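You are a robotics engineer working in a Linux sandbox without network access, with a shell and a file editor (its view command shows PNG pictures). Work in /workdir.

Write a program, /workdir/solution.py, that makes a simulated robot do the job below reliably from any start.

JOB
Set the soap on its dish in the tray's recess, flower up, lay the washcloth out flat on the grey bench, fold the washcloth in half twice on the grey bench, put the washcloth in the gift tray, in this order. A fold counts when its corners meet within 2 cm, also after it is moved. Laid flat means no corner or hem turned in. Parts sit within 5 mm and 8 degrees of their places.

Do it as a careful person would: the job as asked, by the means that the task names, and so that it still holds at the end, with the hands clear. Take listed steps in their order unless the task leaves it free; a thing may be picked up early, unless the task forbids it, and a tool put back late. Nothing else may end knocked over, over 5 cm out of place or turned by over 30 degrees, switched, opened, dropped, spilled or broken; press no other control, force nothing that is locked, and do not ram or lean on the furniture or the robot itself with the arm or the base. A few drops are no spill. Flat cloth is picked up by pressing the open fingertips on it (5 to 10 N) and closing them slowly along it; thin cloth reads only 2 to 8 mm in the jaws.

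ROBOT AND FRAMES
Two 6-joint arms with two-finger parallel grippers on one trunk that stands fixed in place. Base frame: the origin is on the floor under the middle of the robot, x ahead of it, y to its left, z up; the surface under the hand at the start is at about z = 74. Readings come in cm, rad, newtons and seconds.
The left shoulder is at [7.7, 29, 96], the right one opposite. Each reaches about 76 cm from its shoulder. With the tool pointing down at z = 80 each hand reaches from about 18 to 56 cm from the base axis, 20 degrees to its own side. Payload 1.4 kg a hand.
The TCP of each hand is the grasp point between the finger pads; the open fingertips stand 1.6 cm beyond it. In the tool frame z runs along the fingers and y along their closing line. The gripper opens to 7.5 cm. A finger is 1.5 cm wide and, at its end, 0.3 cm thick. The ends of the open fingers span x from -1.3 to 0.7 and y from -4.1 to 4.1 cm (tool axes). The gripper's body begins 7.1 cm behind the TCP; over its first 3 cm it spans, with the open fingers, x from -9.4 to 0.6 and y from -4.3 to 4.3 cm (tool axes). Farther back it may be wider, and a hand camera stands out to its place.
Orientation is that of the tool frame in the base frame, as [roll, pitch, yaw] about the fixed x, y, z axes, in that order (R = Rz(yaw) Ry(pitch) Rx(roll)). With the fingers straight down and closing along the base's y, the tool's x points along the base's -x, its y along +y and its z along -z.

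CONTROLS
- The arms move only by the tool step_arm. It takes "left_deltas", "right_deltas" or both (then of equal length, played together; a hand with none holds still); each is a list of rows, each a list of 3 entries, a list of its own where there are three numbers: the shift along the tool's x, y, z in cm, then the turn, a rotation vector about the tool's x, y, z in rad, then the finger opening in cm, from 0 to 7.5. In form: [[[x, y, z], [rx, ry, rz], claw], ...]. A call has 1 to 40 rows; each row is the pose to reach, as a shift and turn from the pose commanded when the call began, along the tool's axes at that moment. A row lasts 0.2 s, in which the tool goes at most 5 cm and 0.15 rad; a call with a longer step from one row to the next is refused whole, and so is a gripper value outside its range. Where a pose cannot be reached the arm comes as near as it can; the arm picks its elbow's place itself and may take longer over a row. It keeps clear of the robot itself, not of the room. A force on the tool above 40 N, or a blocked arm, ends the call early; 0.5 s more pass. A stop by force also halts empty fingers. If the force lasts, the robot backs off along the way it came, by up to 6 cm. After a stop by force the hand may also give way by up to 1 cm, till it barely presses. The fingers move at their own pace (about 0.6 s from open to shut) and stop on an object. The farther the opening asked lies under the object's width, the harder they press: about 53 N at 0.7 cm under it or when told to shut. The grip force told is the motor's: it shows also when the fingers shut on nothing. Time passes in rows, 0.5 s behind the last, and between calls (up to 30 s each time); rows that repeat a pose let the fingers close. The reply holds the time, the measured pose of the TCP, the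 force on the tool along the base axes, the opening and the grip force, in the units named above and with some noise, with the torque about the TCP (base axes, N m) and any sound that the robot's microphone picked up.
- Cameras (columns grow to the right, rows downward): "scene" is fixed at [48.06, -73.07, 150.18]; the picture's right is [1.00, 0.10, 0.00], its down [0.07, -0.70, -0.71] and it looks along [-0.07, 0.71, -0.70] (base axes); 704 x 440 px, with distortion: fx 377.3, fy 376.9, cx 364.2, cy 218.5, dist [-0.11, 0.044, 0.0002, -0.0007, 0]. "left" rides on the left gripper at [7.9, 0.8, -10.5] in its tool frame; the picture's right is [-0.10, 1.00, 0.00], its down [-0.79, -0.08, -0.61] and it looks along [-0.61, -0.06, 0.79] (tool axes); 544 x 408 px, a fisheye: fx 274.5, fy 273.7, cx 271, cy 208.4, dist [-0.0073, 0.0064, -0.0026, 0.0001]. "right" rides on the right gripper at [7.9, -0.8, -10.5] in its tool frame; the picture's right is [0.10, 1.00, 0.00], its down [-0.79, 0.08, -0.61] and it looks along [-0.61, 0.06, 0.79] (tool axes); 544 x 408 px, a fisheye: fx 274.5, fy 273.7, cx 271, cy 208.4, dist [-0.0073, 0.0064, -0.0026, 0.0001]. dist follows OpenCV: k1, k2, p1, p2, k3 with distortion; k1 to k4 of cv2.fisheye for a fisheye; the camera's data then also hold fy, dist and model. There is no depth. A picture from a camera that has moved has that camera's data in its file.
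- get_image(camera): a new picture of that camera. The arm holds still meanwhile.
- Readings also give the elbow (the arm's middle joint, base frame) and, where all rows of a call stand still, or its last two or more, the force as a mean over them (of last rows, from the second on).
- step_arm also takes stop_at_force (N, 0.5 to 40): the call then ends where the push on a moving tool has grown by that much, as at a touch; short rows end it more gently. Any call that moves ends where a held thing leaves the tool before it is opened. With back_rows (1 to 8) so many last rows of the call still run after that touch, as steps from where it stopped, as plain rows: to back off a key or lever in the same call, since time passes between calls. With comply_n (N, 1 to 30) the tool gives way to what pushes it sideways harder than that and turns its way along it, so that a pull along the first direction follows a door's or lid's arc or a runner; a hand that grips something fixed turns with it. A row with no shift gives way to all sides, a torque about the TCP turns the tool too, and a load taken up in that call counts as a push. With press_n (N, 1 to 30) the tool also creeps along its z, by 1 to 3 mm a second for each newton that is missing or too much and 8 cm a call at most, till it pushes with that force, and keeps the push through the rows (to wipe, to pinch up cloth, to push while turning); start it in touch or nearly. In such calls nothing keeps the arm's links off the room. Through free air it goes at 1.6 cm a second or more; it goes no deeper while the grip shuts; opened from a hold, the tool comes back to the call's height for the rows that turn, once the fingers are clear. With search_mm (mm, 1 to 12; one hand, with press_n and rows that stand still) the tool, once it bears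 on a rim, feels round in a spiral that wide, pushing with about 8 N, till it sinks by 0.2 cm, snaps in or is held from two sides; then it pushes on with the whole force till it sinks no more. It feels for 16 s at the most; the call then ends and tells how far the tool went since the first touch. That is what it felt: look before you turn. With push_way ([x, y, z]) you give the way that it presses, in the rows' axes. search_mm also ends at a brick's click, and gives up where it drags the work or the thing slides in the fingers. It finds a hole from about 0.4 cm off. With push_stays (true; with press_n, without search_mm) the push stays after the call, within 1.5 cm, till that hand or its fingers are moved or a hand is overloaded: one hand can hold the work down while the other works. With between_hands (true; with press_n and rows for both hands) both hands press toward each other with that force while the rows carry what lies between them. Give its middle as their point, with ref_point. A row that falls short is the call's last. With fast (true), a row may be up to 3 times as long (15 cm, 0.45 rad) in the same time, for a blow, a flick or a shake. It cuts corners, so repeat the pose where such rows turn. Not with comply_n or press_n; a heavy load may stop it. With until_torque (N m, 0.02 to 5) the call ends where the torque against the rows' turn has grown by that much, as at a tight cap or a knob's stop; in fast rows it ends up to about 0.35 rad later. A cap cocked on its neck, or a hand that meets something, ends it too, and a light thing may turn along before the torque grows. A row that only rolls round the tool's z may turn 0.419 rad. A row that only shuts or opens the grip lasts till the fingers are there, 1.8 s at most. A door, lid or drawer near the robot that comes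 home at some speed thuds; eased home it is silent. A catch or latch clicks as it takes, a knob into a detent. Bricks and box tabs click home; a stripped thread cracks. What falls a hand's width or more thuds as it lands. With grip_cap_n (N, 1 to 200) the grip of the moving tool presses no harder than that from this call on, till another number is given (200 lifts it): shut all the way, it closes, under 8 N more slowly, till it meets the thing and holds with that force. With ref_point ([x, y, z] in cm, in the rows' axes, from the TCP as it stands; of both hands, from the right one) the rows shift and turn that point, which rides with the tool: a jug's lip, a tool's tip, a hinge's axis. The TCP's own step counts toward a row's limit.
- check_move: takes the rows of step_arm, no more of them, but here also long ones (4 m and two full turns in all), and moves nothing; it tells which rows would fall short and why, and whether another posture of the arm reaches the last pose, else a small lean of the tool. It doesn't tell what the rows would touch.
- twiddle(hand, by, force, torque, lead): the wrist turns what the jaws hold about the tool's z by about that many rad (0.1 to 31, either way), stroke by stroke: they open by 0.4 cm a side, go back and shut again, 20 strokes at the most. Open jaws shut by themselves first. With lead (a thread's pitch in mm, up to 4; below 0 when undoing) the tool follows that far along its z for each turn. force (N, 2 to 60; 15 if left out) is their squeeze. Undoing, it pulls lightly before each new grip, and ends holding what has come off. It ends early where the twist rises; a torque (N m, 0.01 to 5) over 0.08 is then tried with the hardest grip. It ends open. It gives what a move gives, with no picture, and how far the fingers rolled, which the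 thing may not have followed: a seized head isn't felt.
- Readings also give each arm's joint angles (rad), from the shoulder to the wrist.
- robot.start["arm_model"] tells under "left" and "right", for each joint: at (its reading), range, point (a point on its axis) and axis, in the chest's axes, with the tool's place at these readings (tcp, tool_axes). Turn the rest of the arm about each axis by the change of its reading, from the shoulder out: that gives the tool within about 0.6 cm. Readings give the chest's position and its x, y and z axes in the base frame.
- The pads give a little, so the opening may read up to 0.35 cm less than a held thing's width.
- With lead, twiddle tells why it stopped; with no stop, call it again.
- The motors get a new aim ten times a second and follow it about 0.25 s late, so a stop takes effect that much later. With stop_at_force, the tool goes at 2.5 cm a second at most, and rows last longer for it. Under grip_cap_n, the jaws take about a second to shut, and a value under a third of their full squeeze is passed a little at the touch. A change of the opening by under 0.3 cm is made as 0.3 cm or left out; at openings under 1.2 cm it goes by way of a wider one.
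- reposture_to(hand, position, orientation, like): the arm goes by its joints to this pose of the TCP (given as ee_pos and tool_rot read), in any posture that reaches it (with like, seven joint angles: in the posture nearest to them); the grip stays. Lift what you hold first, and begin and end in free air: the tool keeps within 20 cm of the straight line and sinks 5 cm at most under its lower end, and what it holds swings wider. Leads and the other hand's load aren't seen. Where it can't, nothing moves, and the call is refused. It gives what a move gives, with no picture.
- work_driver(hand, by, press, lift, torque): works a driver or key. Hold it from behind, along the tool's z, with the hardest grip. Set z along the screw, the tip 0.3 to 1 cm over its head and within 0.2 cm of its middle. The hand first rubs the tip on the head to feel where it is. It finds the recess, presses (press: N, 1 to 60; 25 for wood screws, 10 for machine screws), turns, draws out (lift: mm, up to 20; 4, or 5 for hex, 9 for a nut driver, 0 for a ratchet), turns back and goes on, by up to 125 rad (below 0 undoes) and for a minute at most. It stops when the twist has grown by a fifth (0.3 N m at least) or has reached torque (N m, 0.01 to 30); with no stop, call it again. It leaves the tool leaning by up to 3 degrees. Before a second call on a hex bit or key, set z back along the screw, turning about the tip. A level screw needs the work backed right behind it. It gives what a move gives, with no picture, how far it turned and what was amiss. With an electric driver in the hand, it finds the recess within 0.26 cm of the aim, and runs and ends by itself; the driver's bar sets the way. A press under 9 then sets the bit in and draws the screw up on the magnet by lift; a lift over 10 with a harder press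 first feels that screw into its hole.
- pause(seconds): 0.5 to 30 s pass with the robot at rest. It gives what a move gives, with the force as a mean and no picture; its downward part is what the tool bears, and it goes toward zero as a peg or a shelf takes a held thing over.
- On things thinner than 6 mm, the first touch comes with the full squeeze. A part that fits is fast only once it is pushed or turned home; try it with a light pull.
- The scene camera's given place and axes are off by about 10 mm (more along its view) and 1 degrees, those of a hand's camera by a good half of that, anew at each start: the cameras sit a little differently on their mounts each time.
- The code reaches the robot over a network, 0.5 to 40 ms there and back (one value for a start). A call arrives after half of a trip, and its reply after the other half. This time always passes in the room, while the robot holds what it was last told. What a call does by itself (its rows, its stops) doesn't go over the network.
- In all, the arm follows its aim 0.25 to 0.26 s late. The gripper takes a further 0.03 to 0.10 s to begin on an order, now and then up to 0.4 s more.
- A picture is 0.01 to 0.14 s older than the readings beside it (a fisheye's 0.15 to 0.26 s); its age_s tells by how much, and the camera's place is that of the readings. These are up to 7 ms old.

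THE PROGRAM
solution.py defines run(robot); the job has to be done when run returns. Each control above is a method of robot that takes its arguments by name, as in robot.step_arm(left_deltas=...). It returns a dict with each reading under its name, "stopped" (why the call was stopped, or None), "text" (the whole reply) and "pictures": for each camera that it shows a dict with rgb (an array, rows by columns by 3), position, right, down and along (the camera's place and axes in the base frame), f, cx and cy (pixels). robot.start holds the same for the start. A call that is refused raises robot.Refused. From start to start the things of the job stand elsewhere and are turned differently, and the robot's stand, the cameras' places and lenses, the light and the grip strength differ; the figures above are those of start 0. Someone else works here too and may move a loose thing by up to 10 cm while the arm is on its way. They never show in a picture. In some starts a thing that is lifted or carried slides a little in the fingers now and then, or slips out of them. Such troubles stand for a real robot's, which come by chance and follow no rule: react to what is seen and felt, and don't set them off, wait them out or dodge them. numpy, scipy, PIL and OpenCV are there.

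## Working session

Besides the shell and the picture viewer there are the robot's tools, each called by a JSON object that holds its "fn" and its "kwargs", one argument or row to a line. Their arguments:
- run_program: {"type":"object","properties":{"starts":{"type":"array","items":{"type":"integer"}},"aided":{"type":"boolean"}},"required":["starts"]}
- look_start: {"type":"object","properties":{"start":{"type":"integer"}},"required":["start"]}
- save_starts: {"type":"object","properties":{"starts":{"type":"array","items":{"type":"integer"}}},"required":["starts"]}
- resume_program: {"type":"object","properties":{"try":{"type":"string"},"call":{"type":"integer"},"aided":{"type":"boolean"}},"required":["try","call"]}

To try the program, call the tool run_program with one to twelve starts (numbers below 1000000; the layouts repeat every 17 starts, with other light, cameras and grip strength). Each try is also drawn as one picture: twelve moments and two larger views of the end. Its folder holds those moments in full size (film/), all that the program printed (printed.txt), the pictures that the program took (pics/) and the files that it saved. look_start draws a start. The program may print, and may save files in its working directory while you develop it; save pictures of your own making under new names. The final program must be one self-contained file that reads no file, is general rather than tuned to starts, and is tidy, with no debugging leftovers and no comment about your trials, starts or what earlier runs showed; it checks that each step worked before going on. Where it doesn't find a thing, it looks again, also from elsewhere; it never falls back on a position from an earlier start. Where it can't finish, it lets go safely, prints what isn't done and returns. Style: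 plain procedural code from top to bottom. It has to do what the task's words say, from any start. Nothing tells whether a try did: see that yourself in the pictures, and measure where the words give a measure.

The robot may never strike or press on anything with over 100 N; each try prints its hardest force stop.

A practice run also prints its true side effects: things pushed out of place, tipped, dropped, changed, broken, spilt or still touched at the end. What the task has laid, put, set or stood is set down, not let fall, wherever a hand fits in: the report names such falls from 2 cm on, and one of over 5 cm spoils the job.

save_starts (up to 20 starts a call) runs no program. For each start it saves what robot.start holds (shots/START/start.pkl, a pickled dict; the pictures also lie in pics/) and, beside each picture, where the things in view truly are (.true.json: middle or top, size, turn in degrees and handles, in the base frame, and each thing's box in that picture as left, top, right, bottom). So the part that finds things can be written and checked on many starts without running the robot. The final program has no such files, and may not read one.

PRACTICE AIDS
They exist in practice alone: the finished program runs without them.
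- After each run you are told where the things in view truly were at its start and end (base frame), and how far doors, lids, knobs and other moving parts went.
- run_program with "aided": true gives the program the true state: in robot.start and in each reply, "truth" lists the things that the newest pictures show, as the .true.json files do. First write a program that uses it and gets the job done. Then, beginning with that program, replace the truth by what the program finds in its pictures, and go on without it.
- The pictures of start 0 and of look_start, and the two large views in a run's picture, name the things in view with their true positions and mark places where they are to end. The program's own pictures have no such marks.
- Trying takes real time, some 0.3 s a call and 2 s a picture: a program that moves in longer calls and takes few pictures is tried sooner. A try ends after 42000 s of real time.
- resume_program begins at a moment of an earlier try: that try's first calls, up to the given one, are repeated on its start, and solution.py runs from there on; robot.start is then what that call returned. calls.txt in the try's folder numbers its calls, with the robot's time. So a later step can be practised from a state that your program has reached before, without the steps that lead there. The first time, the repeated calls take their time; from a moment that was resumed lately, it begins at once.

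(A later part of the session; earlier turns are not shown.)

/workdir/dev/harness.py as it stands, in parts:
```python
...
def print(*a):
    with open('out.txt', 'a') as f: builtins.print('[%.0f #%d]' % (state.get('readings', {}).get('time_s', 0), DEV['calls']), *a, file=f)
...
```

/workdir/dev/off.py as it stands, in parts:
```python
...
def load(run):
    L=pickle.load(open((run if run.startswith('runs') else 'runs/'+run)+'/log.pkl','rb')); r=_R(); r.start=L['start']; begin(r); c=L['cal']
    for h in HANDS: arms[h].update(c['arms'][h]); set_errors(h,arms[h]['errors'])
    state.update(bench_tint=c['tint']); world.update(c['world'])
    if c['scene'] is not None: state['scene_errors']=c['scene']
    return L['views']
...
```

```bash
cd /workdir; cat src/10_head.py src/20_arm.py; cat dev/harness.py; cat dev/mk.py
```

```text
"""Packs a gift tray: dish into the recess, soap onto the dish, washcloth spread, folded twice, laid in.

Lengths are in cm, angles of poses in degrees. A pose is [x, y, z, yaw, pitch, roll, opening] of the
point between the fingertips; yaw 0 closes along the base's y, pitch leans the tips forward.
"""
import cv2
import numpy as np
from scipy.ndimage import gaussian_filter1d, map_coordinates
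from scipy.optimize import least_squares
from scipy.spatial.transform import Rotation

HANDS = ("left", "right")
SIDE = {"left": 1.0, "right": -1.0}
UP = np.array([0.0, 0.0, 1.0])
OPEN = 7.5
BENCH_Z = 74.0

# The arm's links and the joint ranges that plans keep to (azimuth, shoulder, elbow, three of the wrist).
SHOULDER_OUT, UPPER_ARM, FOREARM, ELBOW_BEND = 2.0, 26.4, 25.224, 0.2402
WRIST_LINK, TOOL_ASIDE, TOOL_LENGTH = 7.4, 4.4, 16.63
JOINT_LOW = np.array([-2.0, -1.40, 0.75, -1.48, -1.40, -2.0])
JOINT_HIGH = np.array([2.0, 1.95, 2.90, 1.48, 1.40, 2.0])
HOME_JOINTS = np.array([0.0, 0.75, 1.55, 0.84, 0.0, 0.0])
FINGERTIP = np.array([0.45, 0.0, 1.6])
FINGERTIP_SPAN = 7.84

# The gripper's outermost points from its fingertips, and the robot's cross-beam that they must keep off.
CAMERA = np.array([7.5, 0.0, -12.1])
GRIPPER = np.array([CAMERA, [0.2, 4.3, -8.7], [0.2, -4.3, -8.7], [-9.8, 4.3, -8.7], [-9.8, -4.3, -8.7]])
BEAM_FRONT, BEAM_TOP = 18.7, 86.2
REST = {"left": [21.0, 32.0, 94.0, 0.0], "right": [20.0, -40.0, 92.0, -35.0]}

# The things' sizes; places in the tray are given in its own axes, from the middle of its foot.
TRAY_SIZE = np.array([29.6, 21.2, 3.4])
BOARD_SIZE = np.array([22.0, 11.0, 0.9])
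RECESS = np.array([-10.35, 0.0, 2.9])
COMPARTMENT, COMPARTMENT_SIDE, DIVIDER_AT = np.array([4.2, 0.0, 0.6]), 19.6, -5.8
DISH_SIZE = np.array([5.6, 8.6, 2.5])
DISH_BASE, DISH_SLATS, DISH_BAR = 1.5, 1.9, 1.1
SOAP_RADIUS, SOAP_HEIGHT = 2.5, 2.4
CLOTH_SIDE, CLOTH_LAYER = 29.3, 0.28

state = {}
arms = {}
world = {}


class GiveUp(Exception):
    """A step could not be done."""


class Mishap(Exception):
    """The cloth did not come out as meant and has to be taken up anew."""


# ---------------------------------------------------------------- geometry

def spin(vector):
    return Rotation.from_rotvec(vector).as_matrix()


def spin_of(matrix):
    return Rotation.from_matrix(matrix).as_rotvec()


def yawed(degrees):
    return spin(UP * np.radians(degrees))


def heading(vector):
    return np.degrees(np.arctan2(vector[1], vector[0]))


def towards(degrees):
    return np.array([np.cos(np.radians(degrees)), np.sin(np.radians(degrees))])


def wrap(degrees, period=360.0):
    return (degrees + period / 2) % period - period / 2


def length(vector):
    return np.linalg.norm(vector, axis=-1)


def unit(vector):
    return vector / (length(vector)[..., None] + 1e-9)


def ramp(values, zero, one):
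    return np.clip((values - zero) / (one - zero), 0.0, 1.0)


def across(vector):
    """A level direction turned a quarter turn to the left."""
    return np.array([-vector[1], vector[0]])


def tool_axes(yaw, pitch, roll):
    lean = Rotation.from_euler("xyz", [roll, -pitch, yaw], degrees=True).as_matrix()
    return lean @ np.diag([-1.0, 1.0, -1.0])


def tool_angles(axes):
    roll, pitch, yaw = Rotation.from_matrix(axes @ np.diag([-1.0, 1.0, -1.0])).as_euler("xyz", degrees=True)
    return np.array([yaw, -pitch, roll])


def outward(hand, place):
    """The heading from the arm's shoulder to a place."""
    return heading(np.asarray(place)[:2] - arms[hand]["base"][:2])


def forward_kinematics(hand, joints):
    azimuth, shoulder, elbow, pitch, swing, roll = (np.asarray(joints)[..., i, None] for i in range(6))
    out = np.concatenate([np.cos(azimuth), np.sin(azimuth), 0 * azimuth], -1)
    lean, forearm = np.pi - shoulder - elbow - pitch, shoulder + elbow - ELBOW_BEND
    link = np.sin(lean) * out - np.cos(lean) * UP
    hinge = np.cos(lean) * out + np.sin(lean) * UP
    wrist = (arms[hand]["base"] + WRIST_LINK * link
             + (SHOULDER_OUT + UPPER_ARM * np.sin(shoulder) + FOREARM * np.sin(forearm)) * out
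             + (UPPER_ARM * np.cos(shoulder) + FOREARM * np.cos(forearm)) * UP)
    z = np.cos(swing) * link + np.sin(swing) * np.cross(UP, out)
    x = -np.cos(roll) * hinge - np.sin(roll) * np.cross(hinge, z)
    return wrist + TOOL_ASIDE * x + TOOL_LENGTH * z, np.stack([x, np.cross(z, x), z], -1)


def inverse_kinematics(hand, place, axes):
    x, z = axes[:, 0], axes[:, 2]
    wrist = place - TOOL_ASIDE * x - TOOL_LENGTH * z - arms[hand]["base"]
    azimuth = np.arctan2(wrist[1], wrist[0])
    out = np.array([np.cos(azimuth), np.sin(azimuth), 0.0])
    lean = np.arctan2(z @ out, -z[2])
    far = wrist @ out - SHOULDER_OUT - WRIST_LINK * np.sin(lean)
    high = wrist[2] + WRIST_LINK * np.cos(lean)
    bend = np.arccos(np.clip((far ** 2 + high ** 2 - UPPER_ARM ** 2 - FOREARM ** 2) / (2 * UPPER_ARM * FOREARM), -1, 1))
    shoulder = np.arctan2(far, high) - np.arctan2(FOREARM * np.sin(bend), UPPER_ARM + FOREARM * np.cos(bend))
    hinge = np.cos(lean) * out + np.sin(lean) * UP
    return np.array([azimuth, shoulder, bend + ELBOW_BEND, np.pi - lean - shoulder - bend - ELBOW_BEND,
                     np.arcsin(z[1] * out[0] - z[0] * out[1]), np.arctan2(-x @ np.cross(hinge, z), -x @ hinge)])


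def joint_error(joints, errors):
    """True less read joint angles: a constant offset and a sag under the arm's weight."""
    _, shoulder, elbow, pitch, swing, _ = np.moveaxis(np.asarray(joints), -1, 0)
    at_wrist = np.sin(shoulder + elbow + pitch) * np.cos(swing)
    at_elbow = at_wrist + 2.6 * np.sin(shoulder + elbow - ELBOW_BEND)
    at_swing = np.cos(shoulder + elbow + pitch) * np.sin(swing)
    load = np.stack([at_elbow + 4 * np.sin(shoulder), at_elbow, at_wrist, at_swing], -1)
    none = 0 * load[..., :1]
    return errors[:6] + np.concatenate([none, load * errors[6:10], none], -1)


def base_error(hand, errors):
    """The tilt and shift of the whole arm, the shift being given for the tool in its home posture."""
    tilt, home = spin(np.r_[errors[13:15], 0.0]), HOME_JOINTS
    read, bent = forward_kinematics(hand, np.array([home, home + joint_error(home, errors)]))[0]
    return tilt, read + errors[10:13] - tilt @ bent


def true_kinematics(hand, joints, errors):
    tilt, shift = base_error(hand, errors)
    place, axes = forward_kinematics(hand, joints + joint_error(joints, errors))
    return tilt @ place + shift, tilt @ axes


def set_errors(hand, errors):
    arms[hand].update(errors=errors, base_error=base_error(hand, errors))


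def read_tool(hand):
    readings = state["readings"]
    return np.array(readings[hand + "_ee_pos"]), Rotation.from_euler("xyz", readings[hand + "_tool_rot"]).as_matrix()


def read_joints(hand):
    return inverse_kinematics(hand, *read_tool(hand))


def true_tool(hand):
    """Where the fingertips are now, and the tool's axes, with the arm's errors taken out."""
    place, axes = true_kinematics(hand, read_joints(hand), arms[hand]["errors"])
    return place + axes @ arms[hand]["tip"], axes


def true_pose(hand):
    place, axes = true_tool(hand)
    return np.r_[place, tool_angles(axes), arms[hand]["aim"][6]]


def leant_axes(hand, pose, lean):
    """The tool's axes in a pose, leant outward by so many degrees."""
    along = towards(outward(hand, pose))
    return spin(np.radians(lean) * np.array([along[1], -along[0], 0.0])) @ tool_axes(*pose[3:6])


def joints_for(hand, pose, lean=0.0):
    """The joint readings that bring the fingertips to a pose, leant outward by so many degrees."""
    axes = leant_axes(hand, pose, lean)
    tilt, shift = arms[hand]["base_error"]
    joints = inverse_kinematics(hand, (pose[:3] - axes @ arms[hand]["tip"] - shift) @ tilt, tilt.T @ axes)
    return joints - joint_error(joints - joint_error(joints, arms[hand]["errors"]), arms[hand]["errors"])


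def reachable(hand, pose, lean=0.0, margin=0.0):
    joints = joints_for(hand, np.asarray(pose, float), lean)
    return bool(np.all(joints > JOINT_LOW + margin) and np.all(joints < JOINT_HIGH - margin))


def needed_lean(hand, pose):
    """The least lean, outward or else inward, with which the arm reaches a pose, or None."""
    if reachable(hand, pose):
        return 0.0
    for lean in (*range(5, 95, 5), *range(-5, -35, -5)):
        if reachable(hand, pose, lean):
            short, enough = lean - 5.0 * np.sign(lean), float(lean)
            while abs(enough - short) > 0.2:
                middle = (short + enough) / 2
                short, enough = (short, middle) if reachable(hand, pose, middle) else (middle, enough)
            return enough
    return None


def clear_of_beam(pose, margin=0.0):
    points = pose[:3] + GRIPPER @ tool_axes(*pose[3:6]).T
    return bool(np.all((points[:, 0] > BEAM_FRONT + margin) | (points[:, 2] > BEAM_TOP + margin / 3)))


def pitched(hand, pose, most=40):
    """The pose with the least further pitch that the arm reaches it with, or None."""
    for pitch in np.arange(pose[4], most + 0.1, 2.0):
        trial = np.r_[pose[:4], pitch, pose[5:]]
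        if reachable(hand, trial, margin=0.02) and clear_of_beam(trial):
            return trial
    return None


def pose_at(place, z, yaw, pitch=0.0, roll=0.0, opening=0.0):
    return np.r_[place[0], place[1], z, yaw, pitch, roll, opening]


def shifted(pose, shift):
    return pose + np.r_[shift, np.zeros(7 - len(shift))]


def raised(pose, height):
    return shifted(pose, UP * height)


def opened(pose, opening):
    return np.r_[pose[:6], opening]


# ---------------------------------------------------------------- motion

def begin(robot):
    state.update(robot=robot, readings=dict(robot.start), bench_tint={}, failed=[])
    world.clear()
    chest = np.array(robot.start["chest position"])
    for hand in HANDS:
        points = np.array(robot.start["arm_model"][hand]["point"])
        arms[hand] = {"base": np.round(chest + [points[0, 0], points[0, 1], points[1, 2]], 1),
                      "tip": FINGERTIP, "aim": np.r_[np.zeros(6), robot.start[hand + "_finger_gap"]]}
        set_errors(hand, ERROR_MEAN)
        take_bearings(hand)


def take_bearings(hand):
    """Goes on from the measured pose, where the commanded one is not known."""
    arms[hand].update(sent=read_tool(hand), aim=true_pose(hand))


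def aim_of(hand):
    return arms[hand]["aim"].copy()


def opening_of(hand):
    return state["readings"][hand + "_finger_gap"]


def line(start, goal, step=4.0):
    """Rows from one pose to another, at most a step apart."""
    change = goal - start
    count = int(np.ceil(max(length(change[:3]) / step, np.abs(change[3:6]).sum() / (1.7 * max(step, 2.0)), 1.0)))
    return [start + change * (i + 1) / count for i in range(count)]


def through(start, goals, step=4.0):
    rows = []
    for goal in goals:
        rows += line(rows[-1] if rows else start, goal, step)
    return rows


def stretched(rows, start, count):
    """The same path in so many rows."""
    path = np.array([start] + list(rows))
    at = np.linspace(0, len(rows), count + 1)[1:]
    return list(np.array([np.interp(at, np.arange(len(path)), column) for column in path.T]).T)


def commands_for(paths):
    """Turns poses into the arms' own terms, with rows put in where a step would be too long."""
    count = max(len(rows) for rows in paths.values())
    joints = {}
    for hand, rows in paths.items():
        joints[hand] = [np.r_[inverse_kinematics(hand, *arms[hand]["sent"]), arms[hand]["aim"][6]]]
        for pose in stretched(rows, arms[hand]["aim"], count):
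            lean = needed_lean(hand, pose)
            if lean is None:
                raise GiveUp(f"the {hand} hand does not reach {np.round(pose[:4])}")
            joints[hand].append(np.r_[joints_for(hand, pose, lean), pose[6]])
    parts = np.ones(count)
    for hand in paths:
        places, axes = forward_kinematics(hand, np.array(joints[hand])[:, :6])
        turns = length(spin_of(axes[1:] @ axes[:-1].transpose(0, 2, 1)))
        bends = np.abs(np.diff(joints[hand], axis=0))[:, :6].max(1)
        parts = np.ceil(np.max([parts, turns / 0.13, bends / 0.16, length(np.diff(places, axis=0)) / 4.6], 0))
    at = np.concatenate([i + np.arange(1, n + 1) / n for i, n in enumerate(parts)])
    commands = {}
    for hand in paths:
        rows = np.array([np.interp(at, np.arange(count + 1), column) for column in np.array(joints[hand]).T]).T
        commands[hand] = (*forward_kinematics(hand, rows[:, :6]), rows[:, 6])
    return commands


def play(paths, **options):
    """Runs rows of poses for one hand or both. Returns why the arm stopped early, or None."""
    commands = commands_for(paths)
    count = len(next(iter(commands.values()))[2])
    size = 40 if options else 20
    for first in range(0, count, size):
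        deltas = {}
        for hand, (places, axes, openings) in commands.items():
            place, frame = arms[hand]["sent"]
            span = range(first, min(first + size, count))
            deltas[hand + "_deltas"] = [[((places[i] - place) @ frame).round(2).tolist(),
                                         spin_of(frame.T @ axes[i]).round(4).tolist(),
                                         float(openings[i].clip(0, OPEN).round(2))] for i in span]
            arms[hand]["sent"] = places[span[-1]], axes[span[-1]]
            arms[hand]["aim"] = opened(paths[hand][-1], openings[span[-1]])
        reply = state["robot"].step_arm(**deltas, **options)
        state["readings"].update(reply)
        reason = reply["stopped"] or next((key for key in reply if "out of reach" in key), None)
        if reason:
            for hand in paths:
                take_bearings(hand)
            return reason
    return None


def move(hand, *goals, step=4.0, **options):
    return play({hand: through(aim_of(hand), goals, step)}, **options)


def move_both(goals, step=4.0):
    return play({hand: line(aim_of(hand), goal, step) for hand, goal in goals.items()})


def set_opening(hand, opening, **options):
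    return play({hand: [opened(aim_of(hand), opening)]}, **options)


def come_to_rest(hand):
    for _ in range(4):
        before = read_joints(hand)
        state["readings"].update(state["robot"].pause(seconds=0.5))
        if np.abs(read_joints(hand) - before).max() < 0.02:
            break


def settle(hand, goal, within=0.15, tries=3, from_here=False):
    """Moves to a pose in free air and works off what the joints' friction leaves. Tells whether it got there."""
    if not from_here and move(hand, goal, step=2.0):
        return False
    for _ in range(tries):
        miss = goal[:3] - true_tool(hand)[0]
        if length(miss) < within or length(miss) > 2.5 or move(hand, shifted(aim_of(hand), 0.8 * miss)):
            break
    return length(goal[:3] - true_tool(hand)[0]) < within + 0.7


def press(hand, force, rows, **options):
    """Pushes straight down with a force while the hand goes through these rows."""
    down = (-UP @ arms[hand]["sent"][1]).tolist()
    play({hand: rows}, press_n=force, push_way=down, **options)
    take_bearings(hand)
    place, axes = arms[hand]["sent"]
    arms[hand]["sent"] = place - UP * force / 12.0, axes
    arms[hand]["aim"][2] -= force / 12.0


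def lift_off(hand, height, step=1.0):
    """Rises from a touch, after which the arm's command is known again."""
    move(hand, raised(aim_of(hand), height), step=step)
    place, axes = read_tool(hand)
    arms[hand].update(sent=(place, axes), aim=true_pose(hand))


def rest_pose(hand):
    return np.r_[REST[hand], 0.0, 0.0, arms[hand]["aim"][6]]


def travel(hand, goal, height=86.0):
    """Goes to a pose by way of a height that clears all that lies on the bench."""
    if length(read_tool(hand)[0] - arms[hand]["sent"][0]) > 1.8:
        take_bearings(hand)
    start = aim_of(hand)
    legs = [raised(start, height - start[2])] if start[2] < height - 0.5 else []
    legs += [raised(goal, height - goal[2])] if goal[2] < height - 0.5 else []
    return move(hand, *legs, goal)


def park(*hands):
    for hand in hands:
        if length(aim_of(hand)[:3] - rest_pose(hand)[:3]) > 1.0:
            travel(hand, rest_pose(hand))


# ================================================================ DEV HARNESS
import re, builtins, os, pickle, traceback, time
np.set_printoptions(precision=1, suppress=True, linewidth=200)
DEV = {'tag': '', 'views': [], 'truth': {}, 'calls': 0, 'log': [], 'odd': []}
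def print(*a):
    with open('out.txt', 'a') as f: builtins.print('[%.0f #%d]' % (state.get('readings', {}).get('time_s', 0), DEV['calls']), *a, file=f)
def tag(t): DEV['tag'] = t
def _truth(r):
    t = r.get('truth')
    if isinstance(t, dict): t = t.get('things')
    for x in t or []: DEV['truth'][x['name']] = x
def truth(n): return DEV['truth'].get(n)
class Proxy:
    def __init__(s, r): s.r = r; s.start = r.start; s.Refused = r.Refused; _truth(r.start)
    def __getattr__(s, n):
        def f(**k):
            DEV['calls'] += 1
            r = getattr(s.r, n)(**k); _truth(r)
            if r.get('stopped'): print('STOPPED', DEV['tag'], r['stopped'], {a: b for a, b in k.items() if 'deltas' not in a})
            odd = [l for l in r.get('text', '').splitlines() if not re.match(r'(time_s|left_|right_|chest|left joints|right joints|picture|truth|scene:|left:|right:)', l)]
            if odd and n != 'get_image' and not r.get('stopped'): DEV['odd'].append((DEV['calls'], DEV['tag'], odd))
            if any('short' in l or 'reach' in l for l in odd): print('ODD', DEV['tag'], ' / '.join(odd)[:300])
            if n != 'get_image': DEV['log'].append((DEV['calls'], DEV['tag'], {a: b for a, b in r.items() if a not in ('pictures', 'truth', 'text')}))
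            return r
        return f
_make_view = make_view
def make_view(camera, picture):
    v = _make_view(camera, picture)
    who = '>'.join(DEV['stack'])
    DEV['views'].append(dict(camera=camera, picture=picture, readings={a: b for a, b in state['readings'].items() if a not in ('pictures', 'truth', 'text')},
        tag=DEV['tag'] or who, who=who, truth=dict(DEV['truth']), call=DEV['calls'], world=pickle.loads(pickle.dumps(world))))
    return v
def cal_state():
    return dict(arms={h: {k: arms[h][k] for k in ('errors', 'tip', 'mount') if k in arms[h]} for h in HANDS}, scene=state.get('scene_errors'), tint=state['bench_tint'], world=dict(world))
def load_cal(c):
    for h in HANDS:
        arms[h].update(c['arms'][h]); set_errors(h, arms[h]['errors']); take_bearings(h)
    state.update(scene_errors=c['scene'], bench_tint=c['tint']); world.update(c['world'])
def key_of(robot): return '%.2f_%.1f_%.1f' % (robot.start['pictures']['scene']['f'], *robot.start['pictures']['scene']['position'][:2])
def quick_cal():
    k = key_of(state['robot'])
    if k in CALS:
        load_cal(pickle.loads(CALS[k])); move_both({h: opened(rest_pose(h), OPEN) for h in HANDS})
    else:
        calibrate(); pickle.dump((k, cal_state()), open('cal.pkl', 'wb'))
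def corners(t=''):
    c = truth('washcloth'); C = np.array(c['own_corners'])
    print(t, 'corners', C.tolist(), 'open', c['lies_open'], 'top', c['top_z'], 'sides', length(C - np.roll(C, 1, 0)))
    return C
def _traced(name):
    f = globals()[name]
    def g(*a, **k):
        DEV['stack'].append(name); DEV['tag'] = '>'.join(DEV['stack'][-3:])
        try:
            r = f(*a, **k)
            if name in HOOK and DEV['truth']: HOOK[name](r, *a)
            if name in ('pick_up', 'set_down', 'pinch', 'scoop', 'plan_move', 'draw_nearer'):
                print('.', name, a[0], r if name != 'plan_move' else r and (r[:2], r[2].round(1).tolist()), *([opening_of(a[0])] if a[0] in HANDS else []))
            return r
        finally:
            DEV['stack'].pop(); DEV['tag'] = '>'.join(DEV['stack'][-3:])
    globals()[name] = g
def _seated(r, thing, *a):
    if not DEV['views'][-1]['who'].endswith('seated'): return
    t = truth('wooden gift tray'); d = truth('soap dish' if thing == 'dish' else 'round soap'); y = wrap(t['yaw'], 180)
    print('TRUE', thing, r, np.round((np.array(d['centre'][:2]) - t['centre'][:2]) @ yawed(y)[:2, :2] - RECESS[:2], 2).tolist(), d['foot_top_z'][0], 'tilt', d['tilt'])
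def _sheet(*a):
    c = truth('washcloth'); C = np.array(c['own_corners']); D = length(C[:, None] - C)
    print('TRUE cloth', C.tolist(), 'open', c['lies_open'], 'top', c['top_z'], 'gaps', np.sort(D[np.triu_indices(4, 1)]))
HOOK = {'seated': _seated, 'measure_sheet': _sheet, 'lay_in_tray': _sheet} if True else {}
DEV['stack'] = []
for _n in 'set_into_tray calibrate find_thing pick_up set_down seated draw_nearer plan_move uncover pinch scoop take_edge take_a_corner take_lowest_corner check_in_tray trail_out take_beside_tip take_neighbouring_corner lay_toward_robot lay_flat measure_sheet sight_corner fold_in_half fold_again lay_in_tray find_cloth check_in_hand'.split():
    if _n in globals(): _traced(_n)
_run = globals().get('run')
def run(robot):
    r = Proxy(robot)
    try:
        if 'exp' in globals():
            begin(r); exp(r)
        else: _run(r)
    except Exception:
        print(traceback.format_exc()[-1500:])
    finally:
        pickle.dump(dict(views=DEV['views'], cal=cal_state(), start={a: b for a, b in robot.start.items() if a != 'pictures'}, log=DEV['log'], odd=DEV['odd']), open('log.pkl', 'wb'))
import sys,glob,pickle,os
os.chdir('/workdir')
s=''.join(open(f).read() for f in sorted(glob.glob('src/*.py')))
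if len(sys.argv)>1:
    s+=open('dev/harness.py').read()
    cals={};starts={}
    for f in sorted(glob.glob('runs/*/cal.pkl')):
        k,c=pickle.load(open(f,'rb')); cals[k]=pickle.dumps(c); starts[k]=int(f.split('start')[1].split('/')[0])
    if sys.argv[1]!='log':
        s+='CALS=%r\nSTARTS=%r\n'%(cals,starts)+open(sys.argv[1]).read()
open('solution.py','w').write(s); compile(s,'solution.py','exec')
```

```bash
cd /workdir; python3 - <<'E'
import cv2,numpy as np,json,glob
ims=[]
for s in range(17):
    f=glob.glob(f'shots/{s}/pics/*scene.png')[0]
    im=cv2.imread(f); im=cv2.resize(im,(470,294)); cv2.putText(im,str(s),(5,20),0,0.7,(0,255,255),2); ims.append(im)
    t=json.load(open(f.replace('.png','.true.json'))); t=t.get('things',t) if isinstance(t,dict) else t
    d={x['name']:x for x in t}
    tr=d.get('wooden gift tray'); print(s,tr['centre'][:2],round((tr['yaw']+90)%180-90),[ (k,v['centre'][:2]) for k,v in d.items() if k not in('wooden gift tray','soap dish','round soap','washcloth') and 'centre' in v])
while len(ims)%4: ims.append(0*ims[0])
cv2.imwrite('viz/a.png',np.vstack([np.hstack(ims[i:i+4]) for i in range(0,len(ims),4)]))
E
```

```text
0 [55.9, -31.4] -7 [('dish board', [53.7, 29.5])]
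1 [48.1, -35.5] 15 [('dish board', [43.3, 24.3])]
2 [38.8, -30.9] 2 [('dish board', [37.6, 27.9])]
3 [47.1, -32.5] -15 [('dish board', [45.3, 27.5])]
4 [47.8, -22.1] -12 [('dish board', [49.6, 40.5])]
5 [47.5, -31.5] 0 [('dish board', [43.2, 34.8])]
6 [57.9, -40.1] 8 [('dish board', [55.6, 19.5])]
7 [42.2, -22.2] -6 [('dish board', [40.7, 37.0])]
8 [53.7, -40.6] 22 [('dish board', [50.9, 17.8])]
9 [42.6, -36.1] -1 [('dish board', [44.0, 27.7])]
10 [42.6, -30.0] -2 [('dish board', [45.4, 34.9])]
11 [47.2, -40.0] 7 [('dish board', [42.4, 17.3])]
12 [52.8, -29.3] -5 [('dish board', [55.6, 36.2])]
13 [47.0, -36.0] 6 [('dish board', [44.7, 26.5])]
14 [50.7, -36.1] 8 [('dish board', [47.6, 24.5])]
15 [47.9, -33.1] -11 [('dish board', [45.2, 27.9])]
16 [49.0, -26.7] 1 [('dish board', [44.6, 32.7])]
```

View /workdir/viz/a.png

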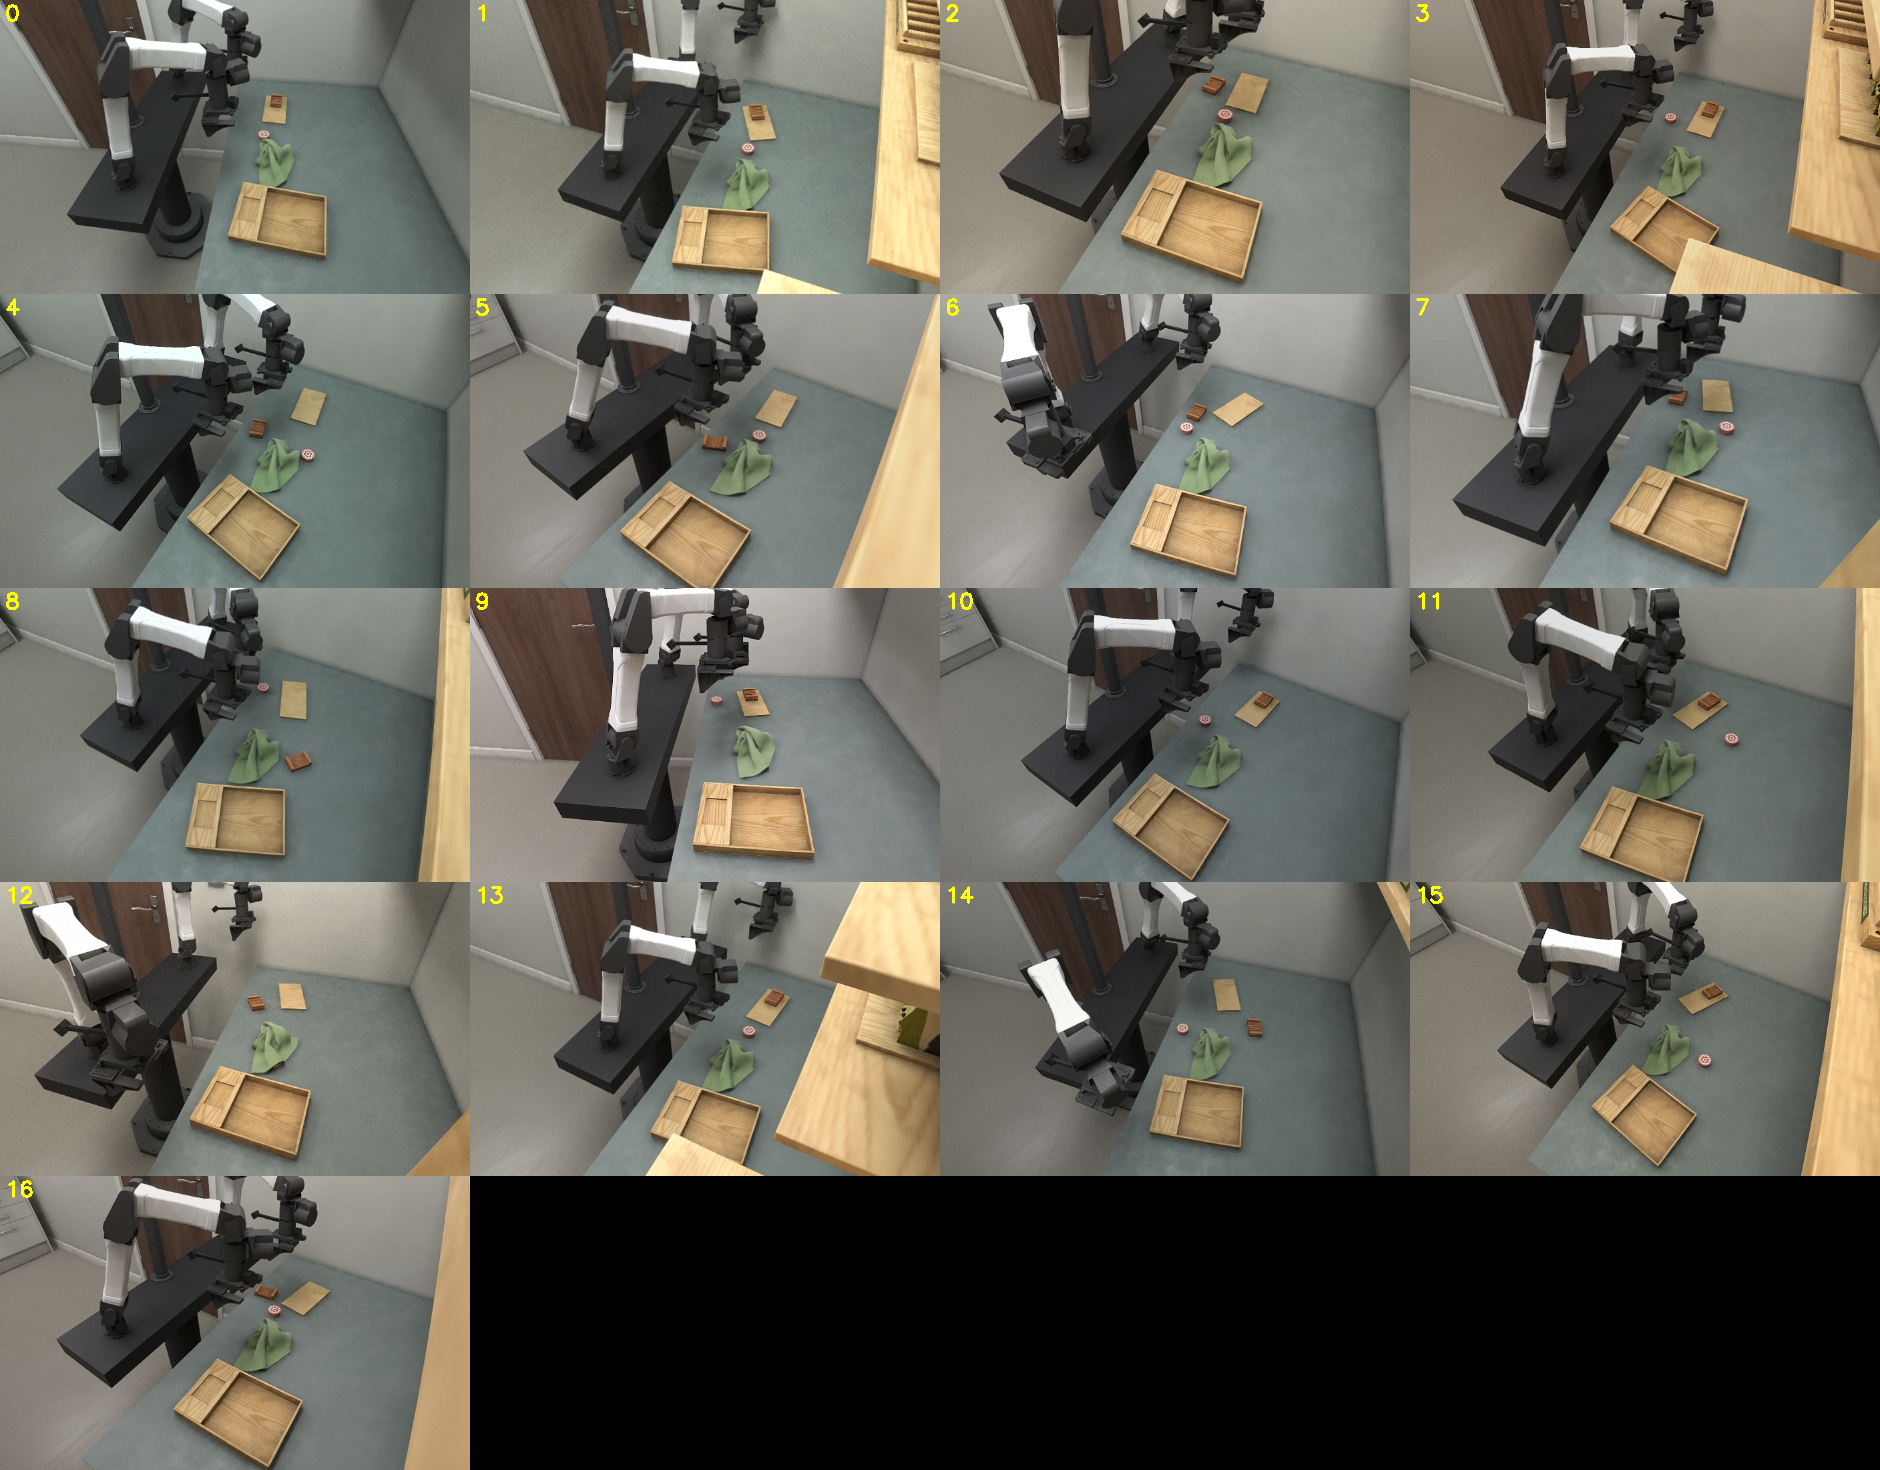

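View /workdir/start0/pics/000_scene.png

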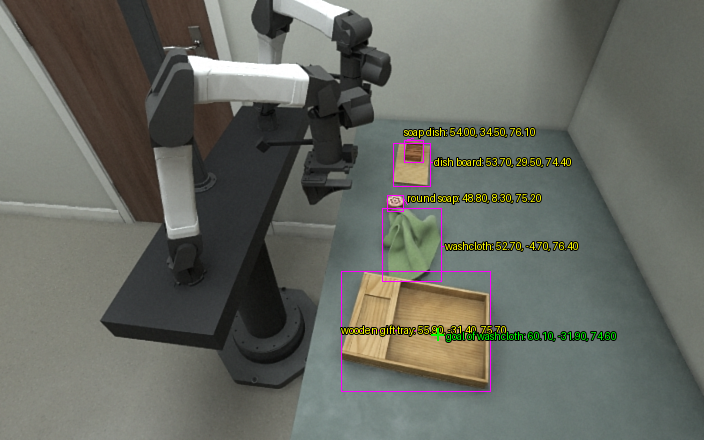

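```bash
cd /workdir; cat shots/0/pics/*scene.true.json | head -c 3000; echo; cat src/50_things.py; cat runs/022_start14/out.txt | cut -c1-220 | head -50
```

```text
{"time_s": 0.0, "things": [{"name": "wooden gift tray", "centre": [55.9, -31.4, 75.7], "size": [29.6, 21.2, 3.4], "yaw": 173.0, "tilt": 0, "foot_top_z": [74.0, 77.4], "box": [341, 271, 490, 391]}, {"name": "soap dish", "centre": [54.0, 34.5, 76.1], "size": [5.6, 8.6, 2.5], "yaw": -3.0, "tilt": 0, "foot_top_z": [74.9, 77.4], "box": [404, 140, 423, 162]}, {"name": "round soap", "centre": [48.8, 8.3, 75.2], "size": [5.0, 5.0, 2.4], "yaw": -11.0, "tilt": 0, "foot_top_z": [74.0, 76.4], "box": [387, 195, 403, 211]}, {"name": "washcloth", "centre": [52.7, -4.7, 76.4], "corners": [[57.0, -16.8, 75.9], [60.1, 2.3, 76.5], [51.7, 5.4, 75.7], [49.0, -19.6, 75.3]], "top_z": 80.5, "own_corners": [[55.6, 1.1, 74.3], [46.8, -4.0, 74.3], [49.0, -19.6, 75.3], [58.9, 1.4, 74.3]], "lies_open": 0.31, "box": [382, 208, 441, 281]}, {"name": "grey bench", "top": [73.5, -3.5, 74.0], "size": [122.0, 80.0], "yaw": -90.0}, {"name": "gift tray", "top": [60.1, -31.9, 74.6], "size": [19.6, 19.6], "yaw": 173.0}, {"name": "dish board", "centre": [53.7, 29.5, 74.4], "size": [22.0, 11.0, 0.9], "yaw": -93.0, "tilt": 0, "foot_top_z": [74.0, 74.9], "box": [393, 143, 430, 186]}]}

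# ---------------------------------------------------------------- moving the dish and the soap

WIDTH = {"dish": DISH_SIZE[0], "soap": 2 * SOAP_RADIUS}
GRIP_HEIGHT = 1.1
PITCHES = (0, 6, -6, 12, -12, 18, -18, 24, 30, 36)


def room_around(thing, place):
    """For each point of the bench, the distance to the nearest thing but this one, and to the cloth."""
    view = look("scene")
    cloth = mapped(view, "cloth", BENCH_Z + 1.0) > 0.5
    taken = cloth | (mapped(view, "dish", BENCH_Z + 1.2) > 0.5) | (mapped(view, "soap", BENCH_Z + 1.2) > 0.5)
    taken &= length(MAP - place[:2]) > (5.6 if thing == "dish" else 3.6)
    taken = cv2.morphologyEx(taken.astype(np.uint8), cv2.MORPH_OPEN, np.ones((3, 3), np.uint8)) > 0
    taken |= beyond_box(MAP, world["tray"], TRAY_SIZE) < 0
    world.update(room=distance_to(taken), heap=cv2.morphologyEx(cloth.astype(np.uint8), cv2.MORPH_OPEN, np.ones((9, 9), np.uint8)))


def over_rim(points):
    """Whether points lie over the tray's walls or its ledge, or nearly."""
    return ((beyond_box(points, world["tray"], TRAY_SIZE) < 0.4)
            & (beyond_box(points, on_tray(COMPARTMENT), np.full(2, COMPARTMENT_SIDE)) > -0.4))


def finger_marks(pose):
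    """The ground plan of the open fingers, up to the height of the tray's rim."""
    front = 1.8 + 2.3 * np.tan(np.radians(max(28 - pose[4], 0)))
    return placed(pose[:4], [[ahead, aside, 0] for aside in (-4.2, 4.2) for ahead in (-0.3, front / 2, front)])


def grips(hand, thing, place, pitch, spare=0.0):
    """The poses of this pitch, with reach to spare, in which a hand holds a thing at a place; the roomiest first."""
    out = outward(hand, place)
    turns = wrap(place[3] + np.array([90, -90]) - out) if thing == "dish" else np.arange(-105, 106, 15)
    poses = [np.r_[place[:2], place[2] + GRIP_HEIGHT + abs(pitch) / 150, out + turn, pitch, 0, OPEN] for turn in turns]
    poses = [pose for pose in poses
             if (pose[2] > BENCH_Z + TRAY_SIZE[2] or not over_rim(finger_marks(pose)).any())
             and clear_of_beam(pose, spare)
             and all(reachable(hand, raised(pose, up), margin=spare / 9) for up in (0, 4))]

    def cramped(pose):
        failures = sum(length(pose[:2] - other[:2]) < 2 and abs(pose[3] - other[3]) < 20 for other in state["failed"])
        return failures - min(on_map(world["room"], finger_marks(pose)[::3]).min(), 1.5) + abs(pose[3] - out) / 200

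    return sorted(poses, key=cramped)


def common_pitch(hand, thing, places, spare):
    """The least pitch with which a hand holds a thing upright at all these places, or None."""
    return next((pitch for pitch in PITCHES if all(grips(hand, thing, place, pitch, spare) for place in places)), None)


def free_places(thing):
    """Places on the bare bench with room for a thing, the nearest to the right arm first."""
    room = np.minimum(world["room"], MAP[..., 0] - max(world["front"], BEAM_FRONT + 2))
    if world["board"] is not None:
        room = np.minimum(room, beyond_box(MAP, world["board"], BOARD_SIZE) + 1.0)
    points, room = MAP[::6, ::6].reshape(-1, 2), room[::6, ::6].ravel()
    cost = length(points - arms["right"]["base"][:2]).clip(45) + length(points - arms["left"]["base"][:2]).clip(45)
    cost += 4 * np.maximum((7.0 if thing == "dish" else 5.5) - room, 0) + 0.05 * points[:, 1]
    return [np.r_[points[i], BENCH_Z, 0] for i in np.argsort(cost)[:150] if room[i] > (4.5 if thing == "dish" else 3.5)]


def plan_move(thing, place, goal, spare):
    """The next move toward a goal, as hand, pitch and where to set the thing down; None if it is out of reach."""
    direct = common_pitch("right", thing, (place, goal), spare)
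    if direct is not None and direct <= 24:
        return "right", direct, goal
    best = (np.inf, None)
    for spot in free_places(thing)[:12] if common_pitch("left", thing, [place], spare) is not None else []:
        for yaw in range(-90, 90, 15) if thing == "dish" else (0,):
            stop = np.r_[spot[:3], yaw]
            second = common_pitch("right", thing, (stop, goal), spare)
            first = None if second is None else common_pitch("left", thing, (place, stop), spare)
            if first is not None and abs(first) + 2 * abs(second) < best[0]:
                best = abs(first) + 2 * abs(second), ("left", first, stop)
        if best[0] <= 24:
            break
    if direct is not None and 2 * direct <= best[0] + 12:
        return "right", direct, goal
    return best[1]


def draw_nearer(thing, place):
    """Draws a thing that no grip reaches toward the bench's middle, with the fingertips pressed on top of it."""
    hand = min(HANDS, key=lambda hand: length(place[:2] - arms[hand]["base"][:2]))
    out = outward(hand, place)
    middle = np.array([max(world["front"] + 9, 36), 8 * SIDE[hand]])
    ways = [towards(heading(middle - place[:2]) + turn) for turn in sorted(range(-75, 76, 15), key=abs)]
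    room = world["room"] if world["board"] is None else np.minimum(
        world["room"], np.abs(beyond_box(MAP, world["board"], BOARD_SIZE)))
    room = np.minimum(room, MAP[..., 0] - world["front"])

    def merit(way):
        past_tray = beyond_box(place[:2] + np.outer([3, 6, 9], way), world["tray"], TRAY_SIZE).min()
        return min(on_map(room, [place[:2] + 9 * way])[0], 6.0) + 3 * min(past_tray, 3.0) + way @ ways[0]

    way = max(ways, key=merit)
    top = place[2] + (DISH_SLATS if thing == "dish" else SOAP_HEIGHT)
    pose = pitched(hand, np.r_[place[:2], top + 1.2, out, 0, 0, 2.0], most=50)
    if pose is None:
        raise GiveUp(f"the {thing} is out of reach")
    if travel(hand, raised(pose, 3)) or not settle(hand, pose, within=0.3):
        return
    start = aim_of(hand)
    press(hand, 6, [start] * 8 + line(start, shifted(start, 9 * way), step=0.6))
    lift_off(hand, 5.0, step=2.0)


def holds(hand, thing):
    return abs(opening_of(hand) - WIDTH[thing] + 0.15) < 0.5


def sight_near(hand, thing, place):
    """The place of a thing that is expected close under the hand, or None."""
    view = look(hand)
    found, overlap = fit_thing(view, thing, place)
    if overlap < 0.85 or length(found[:2] - place[:2]) > 2.5:
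        found = spot_thing(view, thing)
    if found is None:
        return None
    lying, overlap = fit_thing(view, thing, found, free_height=True)
    return lying if lying[2] > found[2] + 0.9 and overlap > 0.8 else found


def pick_up(hand, thing, place, pitch):
    """Grips a thing and lifts it a little. Tells whether the hand holds it."""
    for _ in range(3):
        poses = grips(hand, thing, place, pitch)
        if not poses:
            return False
        near = length(aim_of(hand)[:2] - place[:2]) < 4 and abs(aim_of(hand)[3] - poses[0][3]) < 20
        if (move if near else travel)(hand, raised(poses[0], 4.0)):
            return False
        expected, place = place, sight_near(hand, thing, place)
        if place is None:
            return False
        if length(place[:2] - expected[:2]) < 1.5:
            break
    poses = grips(hand, thing, place, pitch)
    if not poses:
        return False
    pose = min(poses, key=lambda pose: abs(pose[3] - aim_of(hand)[3]))
    if not settle(hand, raised(pose, 2.2), within=0.2):
        return False
    blocked = move(hand, shifted(aim_of(hand), pose[:3] - true_tool(hand)[0]), step=0.8)
    if not blocked and true_tool(hand)[0][2] < pose[2] + 0.7:
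        settle(hand, pose, tries=1, from_here=True)
        set_opening(hand, 0.0, grip_cap_n=35)
        state["readings"].update(state["robot"].pause(seconds=0.5))
        state["held"] = in_hand(hand, place)
        if holds(hand, thing) and not move(hand, raised(aim_of(hand), 1.5), step=1.0) and holds(hand, thing):
            return True
    release(hand)
    return False


def in_hand(hand, place):
    """A held thing's place from the fingertips, along the hand's heading. The jaws centre and square it."""
    pose = true_pose(hand)
    return np.r_[(place[:2] - pose[:2]) @ towards(pose[3]), 0, place[2] - pose[2], 90]


def check_in_hand(hand, thing):
    """Measures again where the held thing sits in the fingers."""
    view, pose = look(hand), true_pose(hand)
    expected = np.r_[placed(pose[:4], state["held"][:3]), pose[3] + 90]
    found, overlap = fit_thing(view, thing, expected)
    if overlap > 0.75:
        state["held"] = in_hand(hand, found)
    return view


def release(hand):
    play({hand: [opened(aim_of(hand), opening) for opening in (6.2, 6.8, OPEN, OPEN)]})
    lift_off(hand, 4.5, step=1.5)


def carrying_height(start, goal):
    """How high a thing's foot is carried: over the tray's rim, and over the cloth where that lies in the way."""
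    way = np.linspace(start[:2], goal[:2], 40)
    over_cloth = on_map(distance_to(world["heap"] > 0), way).min() < 1.5
    over_tray = beyond_box(way, world["tray"], TRAY_SIZE).min() < 5
    over_others = on_map(world["room"], way).min() < 4
    return max(BENCH_Z + (7.5 if over_cloth else 4.4 if over_tray else 4.0 if over_others else 2.0), goal[2] + 1.5)


def holding_pose(hand, thing, goal, pitch):
    """The pose in which the hand has the held thing at a goal, or None."""
    poses = grips(hand, thing, goal, pitch)
    if not poses:
        return None
    pose = min(poses, key=lambda pose: abs(pose[3] - aim_of(hand)[3]))
    return np.r_[goal[:3] - yawed(pose[3]) @ state["held"][:3], pose[3:6], 0.0]


def bring_over(hand, thing, goal, pitch):
    """Carries the held thing to just above a goal. Gives the picture taken there, or None."""
    pose, start = holding_pose(hand, thing, goal, pitch), aim_of(hand)
    if pose is None:
        return None
    above = raised(pose, carrying_height(start, goal) - goal[2])
    start[2] = max(start[2], above[2])
    if move(hand, start, above, raised(pose, 1.2), step=2.5) or not holds(hand, thing):
        return None
    return check_in_hand(hand, thing)


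def set_down(hand, thing, goal, pitch, within=0.3, feel=False):
    """Lowers the held thing onto its goal, where asked feeling for the recess, and lets go of it."""
    pose = holding_pose(hand, thing, goal, pitch)
    if pose is None or not settle(hand, raised(pose, 1.0), within) or not holds(hand, thing):
        return False
    rows = [aim_of(hand)] * 7
    if feel:
        turns = np.linspace(0, 2.5, 21)
        radii = np.interp(turns, [0, 1.5, 2.25, 2.5], [0, 1, 1, 0])
        rows += [shifted(rows[0], yawed(goal[3])[:2, :2] @ (radius * towards(360 * turn) * [0.4, 0.6]))
                 for turn, radius in zip(turns, radii)] + rows[:2]
    press(hand, 3, rows)
    release(hand)
    return True


def goal_of(thing, tray=None):
    return on_tray(RECESS if thing == "dish" else world["dish"] + UP * DISH_SLATS, tray)


def set_into_tray(hand, thing, pitch):
    """Sets the held thing down in its place, by where the hand's camera sees the tray."""
    for _ in range(3):
        view = bring_over(hand, thing, goal_of(thing), pitch)
        if view is None:
            return False
        tray, share = refine_box([view], world["tray"], TRAY_SIZE)
        if share > 0.25:
            return set_down(hand, thing, goal_of(thing, tray), pitch, within=0.08, feel=thing == "dish")
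        move(hand, raised(aim_of(hand), 12))
        follow_box(look(hand), "tray", TRAY_SIZE)
    return False


def set_on_bench(hand, thing, place, pitch):
    return bring_over(hand, thing, place, pitch) is not None and set_down(hand, thing, place, pitch)


def seated(thing, place):
    """Looks at a thing in the tray from close by and tells whether it sits in its place."""
    goal = goal_of(thing)
    if length(place[:2] - goal[:2]) > 2.0:
        return False
    views = []
    for yaw, pitch in ((0, 0), (60, 10)):
        travel("right", pose_at(goal[:2] + 3 * towards(goal[3] + yaw), goal[2] + 9, goal[3] + yaw, pitch, opening=OPEN))
        views.append(look("right"))
    misses = []
    for view in views:
        tray = refine_box([view], world["tray"], TRAY_SIZE, (10, 6, 3))[0]
        goal = goal_of(thing, tray)
        place, overlap = fit_thing(view, thing, goal)
        if overlap < 0.7:
            return False
        misses.append(np.r_[(place[:3] - goal[:3]) @ yawed(goal[3]), wrap(place[3] - goal[3], 180)])
    miss = np.mean(misses, 0)
    print(f"the {thing} is {miss[0]:.2f}, {miss[1]:.2f} cm from its place")
    if thing == "dish":
        world["dish"] = RECESS + miss[:3] / 2
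    elif not shows_flower(views[-1], place):
        raise GiveUp("the soap does not lie flower up")
    return np.abs(miss[:2]).max() < 0.3 and abs(miss[3]) < 5


def put_in_tray(thing):
    """Brings the dish into the recess, or the soap onto the dish, by as many moves as that takes."""
    spare = 0.8
    for _ in range(12):
        place = find_thing(thing)
        if place is None:
            uncover(thing)
            continue
        room_around(thing, place)
        if seated(thing, place):
            return
        plan = plan_move(thing, place, goal_of(thing), spare)
        if plan is None:
            draw_nearer(thing, place)
            continue
        hand, pitch, stop = plan
        if not pick_up(hand, thing, place, pitch):
            state["failed"].append(aim_of(hand))
            spare = min(spare + 0.3, 1.7)
            continue
        done = set_into_tray(hand, thing, pitch) if hand == "right" else set_on_bench(hand, thing, stop, pitch)
        if not done and not (holds(hand, thing) and set_on_bench(hand, thing, place, pitch)):
            put_down_here(hand, thing)
    raise GiveUp(f"the {thing} would not sit in its place")


def put_down_here(hand, thing):
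    """Ends a move that went wrong: what the hand still holds is lowered till it stands."""
    if holds(hand, thing):
        press(hand, 3, [aim_of(hand)] * 30)
    release(hand)
[2 #4] . plan_move dish None
[15 #9] . draw_nearer dish None
[18 #12] . plan_move dish None
[32 #17] . draw_nearer dish None
[35 #20] . plan_move dish None
[48 #25] . draw_nearer dish None
[59 #32] . plan_move dish None
[66 #37] . draw_nearer dish None
[71 #40] ODD find_thing left hand out of reach, approached as far as the arm can: row 1 (row 1: joint 4 at its end (1 is at the shoulder); short by 1.2 cm and 0.0 rad)
[77 #44] . plan_move dish None
[90 #51] . draw_nearer dish None
[101 #58] . plan_move dish (('right', 30), [40.3, -37.4, 76.9, 7.3])
[109 #62] . pick_up right False 7.51
[124 #70] . plan_move dish (('right', 30), [40.3, -37.4, 76.9, 7.3])
[132 #74] . pick_up right False 7.51
[147 #82] . plan_move dish (('right', 36), [40.3, -37.4, 76.9, 7.3])
[154 #86] . pick_up right False 7.51
[163 #90] . plan_move dish (('left', 6), [35.2, 7.2, 74.0, -90.0])
[172 #94] . pick_up left False 7.51
[186 #102] . plan_move dish (('right', 36), [40.3, -37.4, 76.9, 7.3])
[192 #106] . pick_up right False 7.51
[207 #114] . plan_move dish (('right', 36), [40.3, -37.4, 76.9, 7.3])
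[214 #118] . pick_up right False 7.51
[230 #126] . plan_move dish (('right', 36), [40.3, -37.4, 76.9, 7.3])
[237 #130] . pick_up right False 7.51
[237 #130] stopped: the dish would not sit in its place
[247 #134] not done: dish in the recess; soap on the dish; washcloth laid flat, folded twice and in the tray
```

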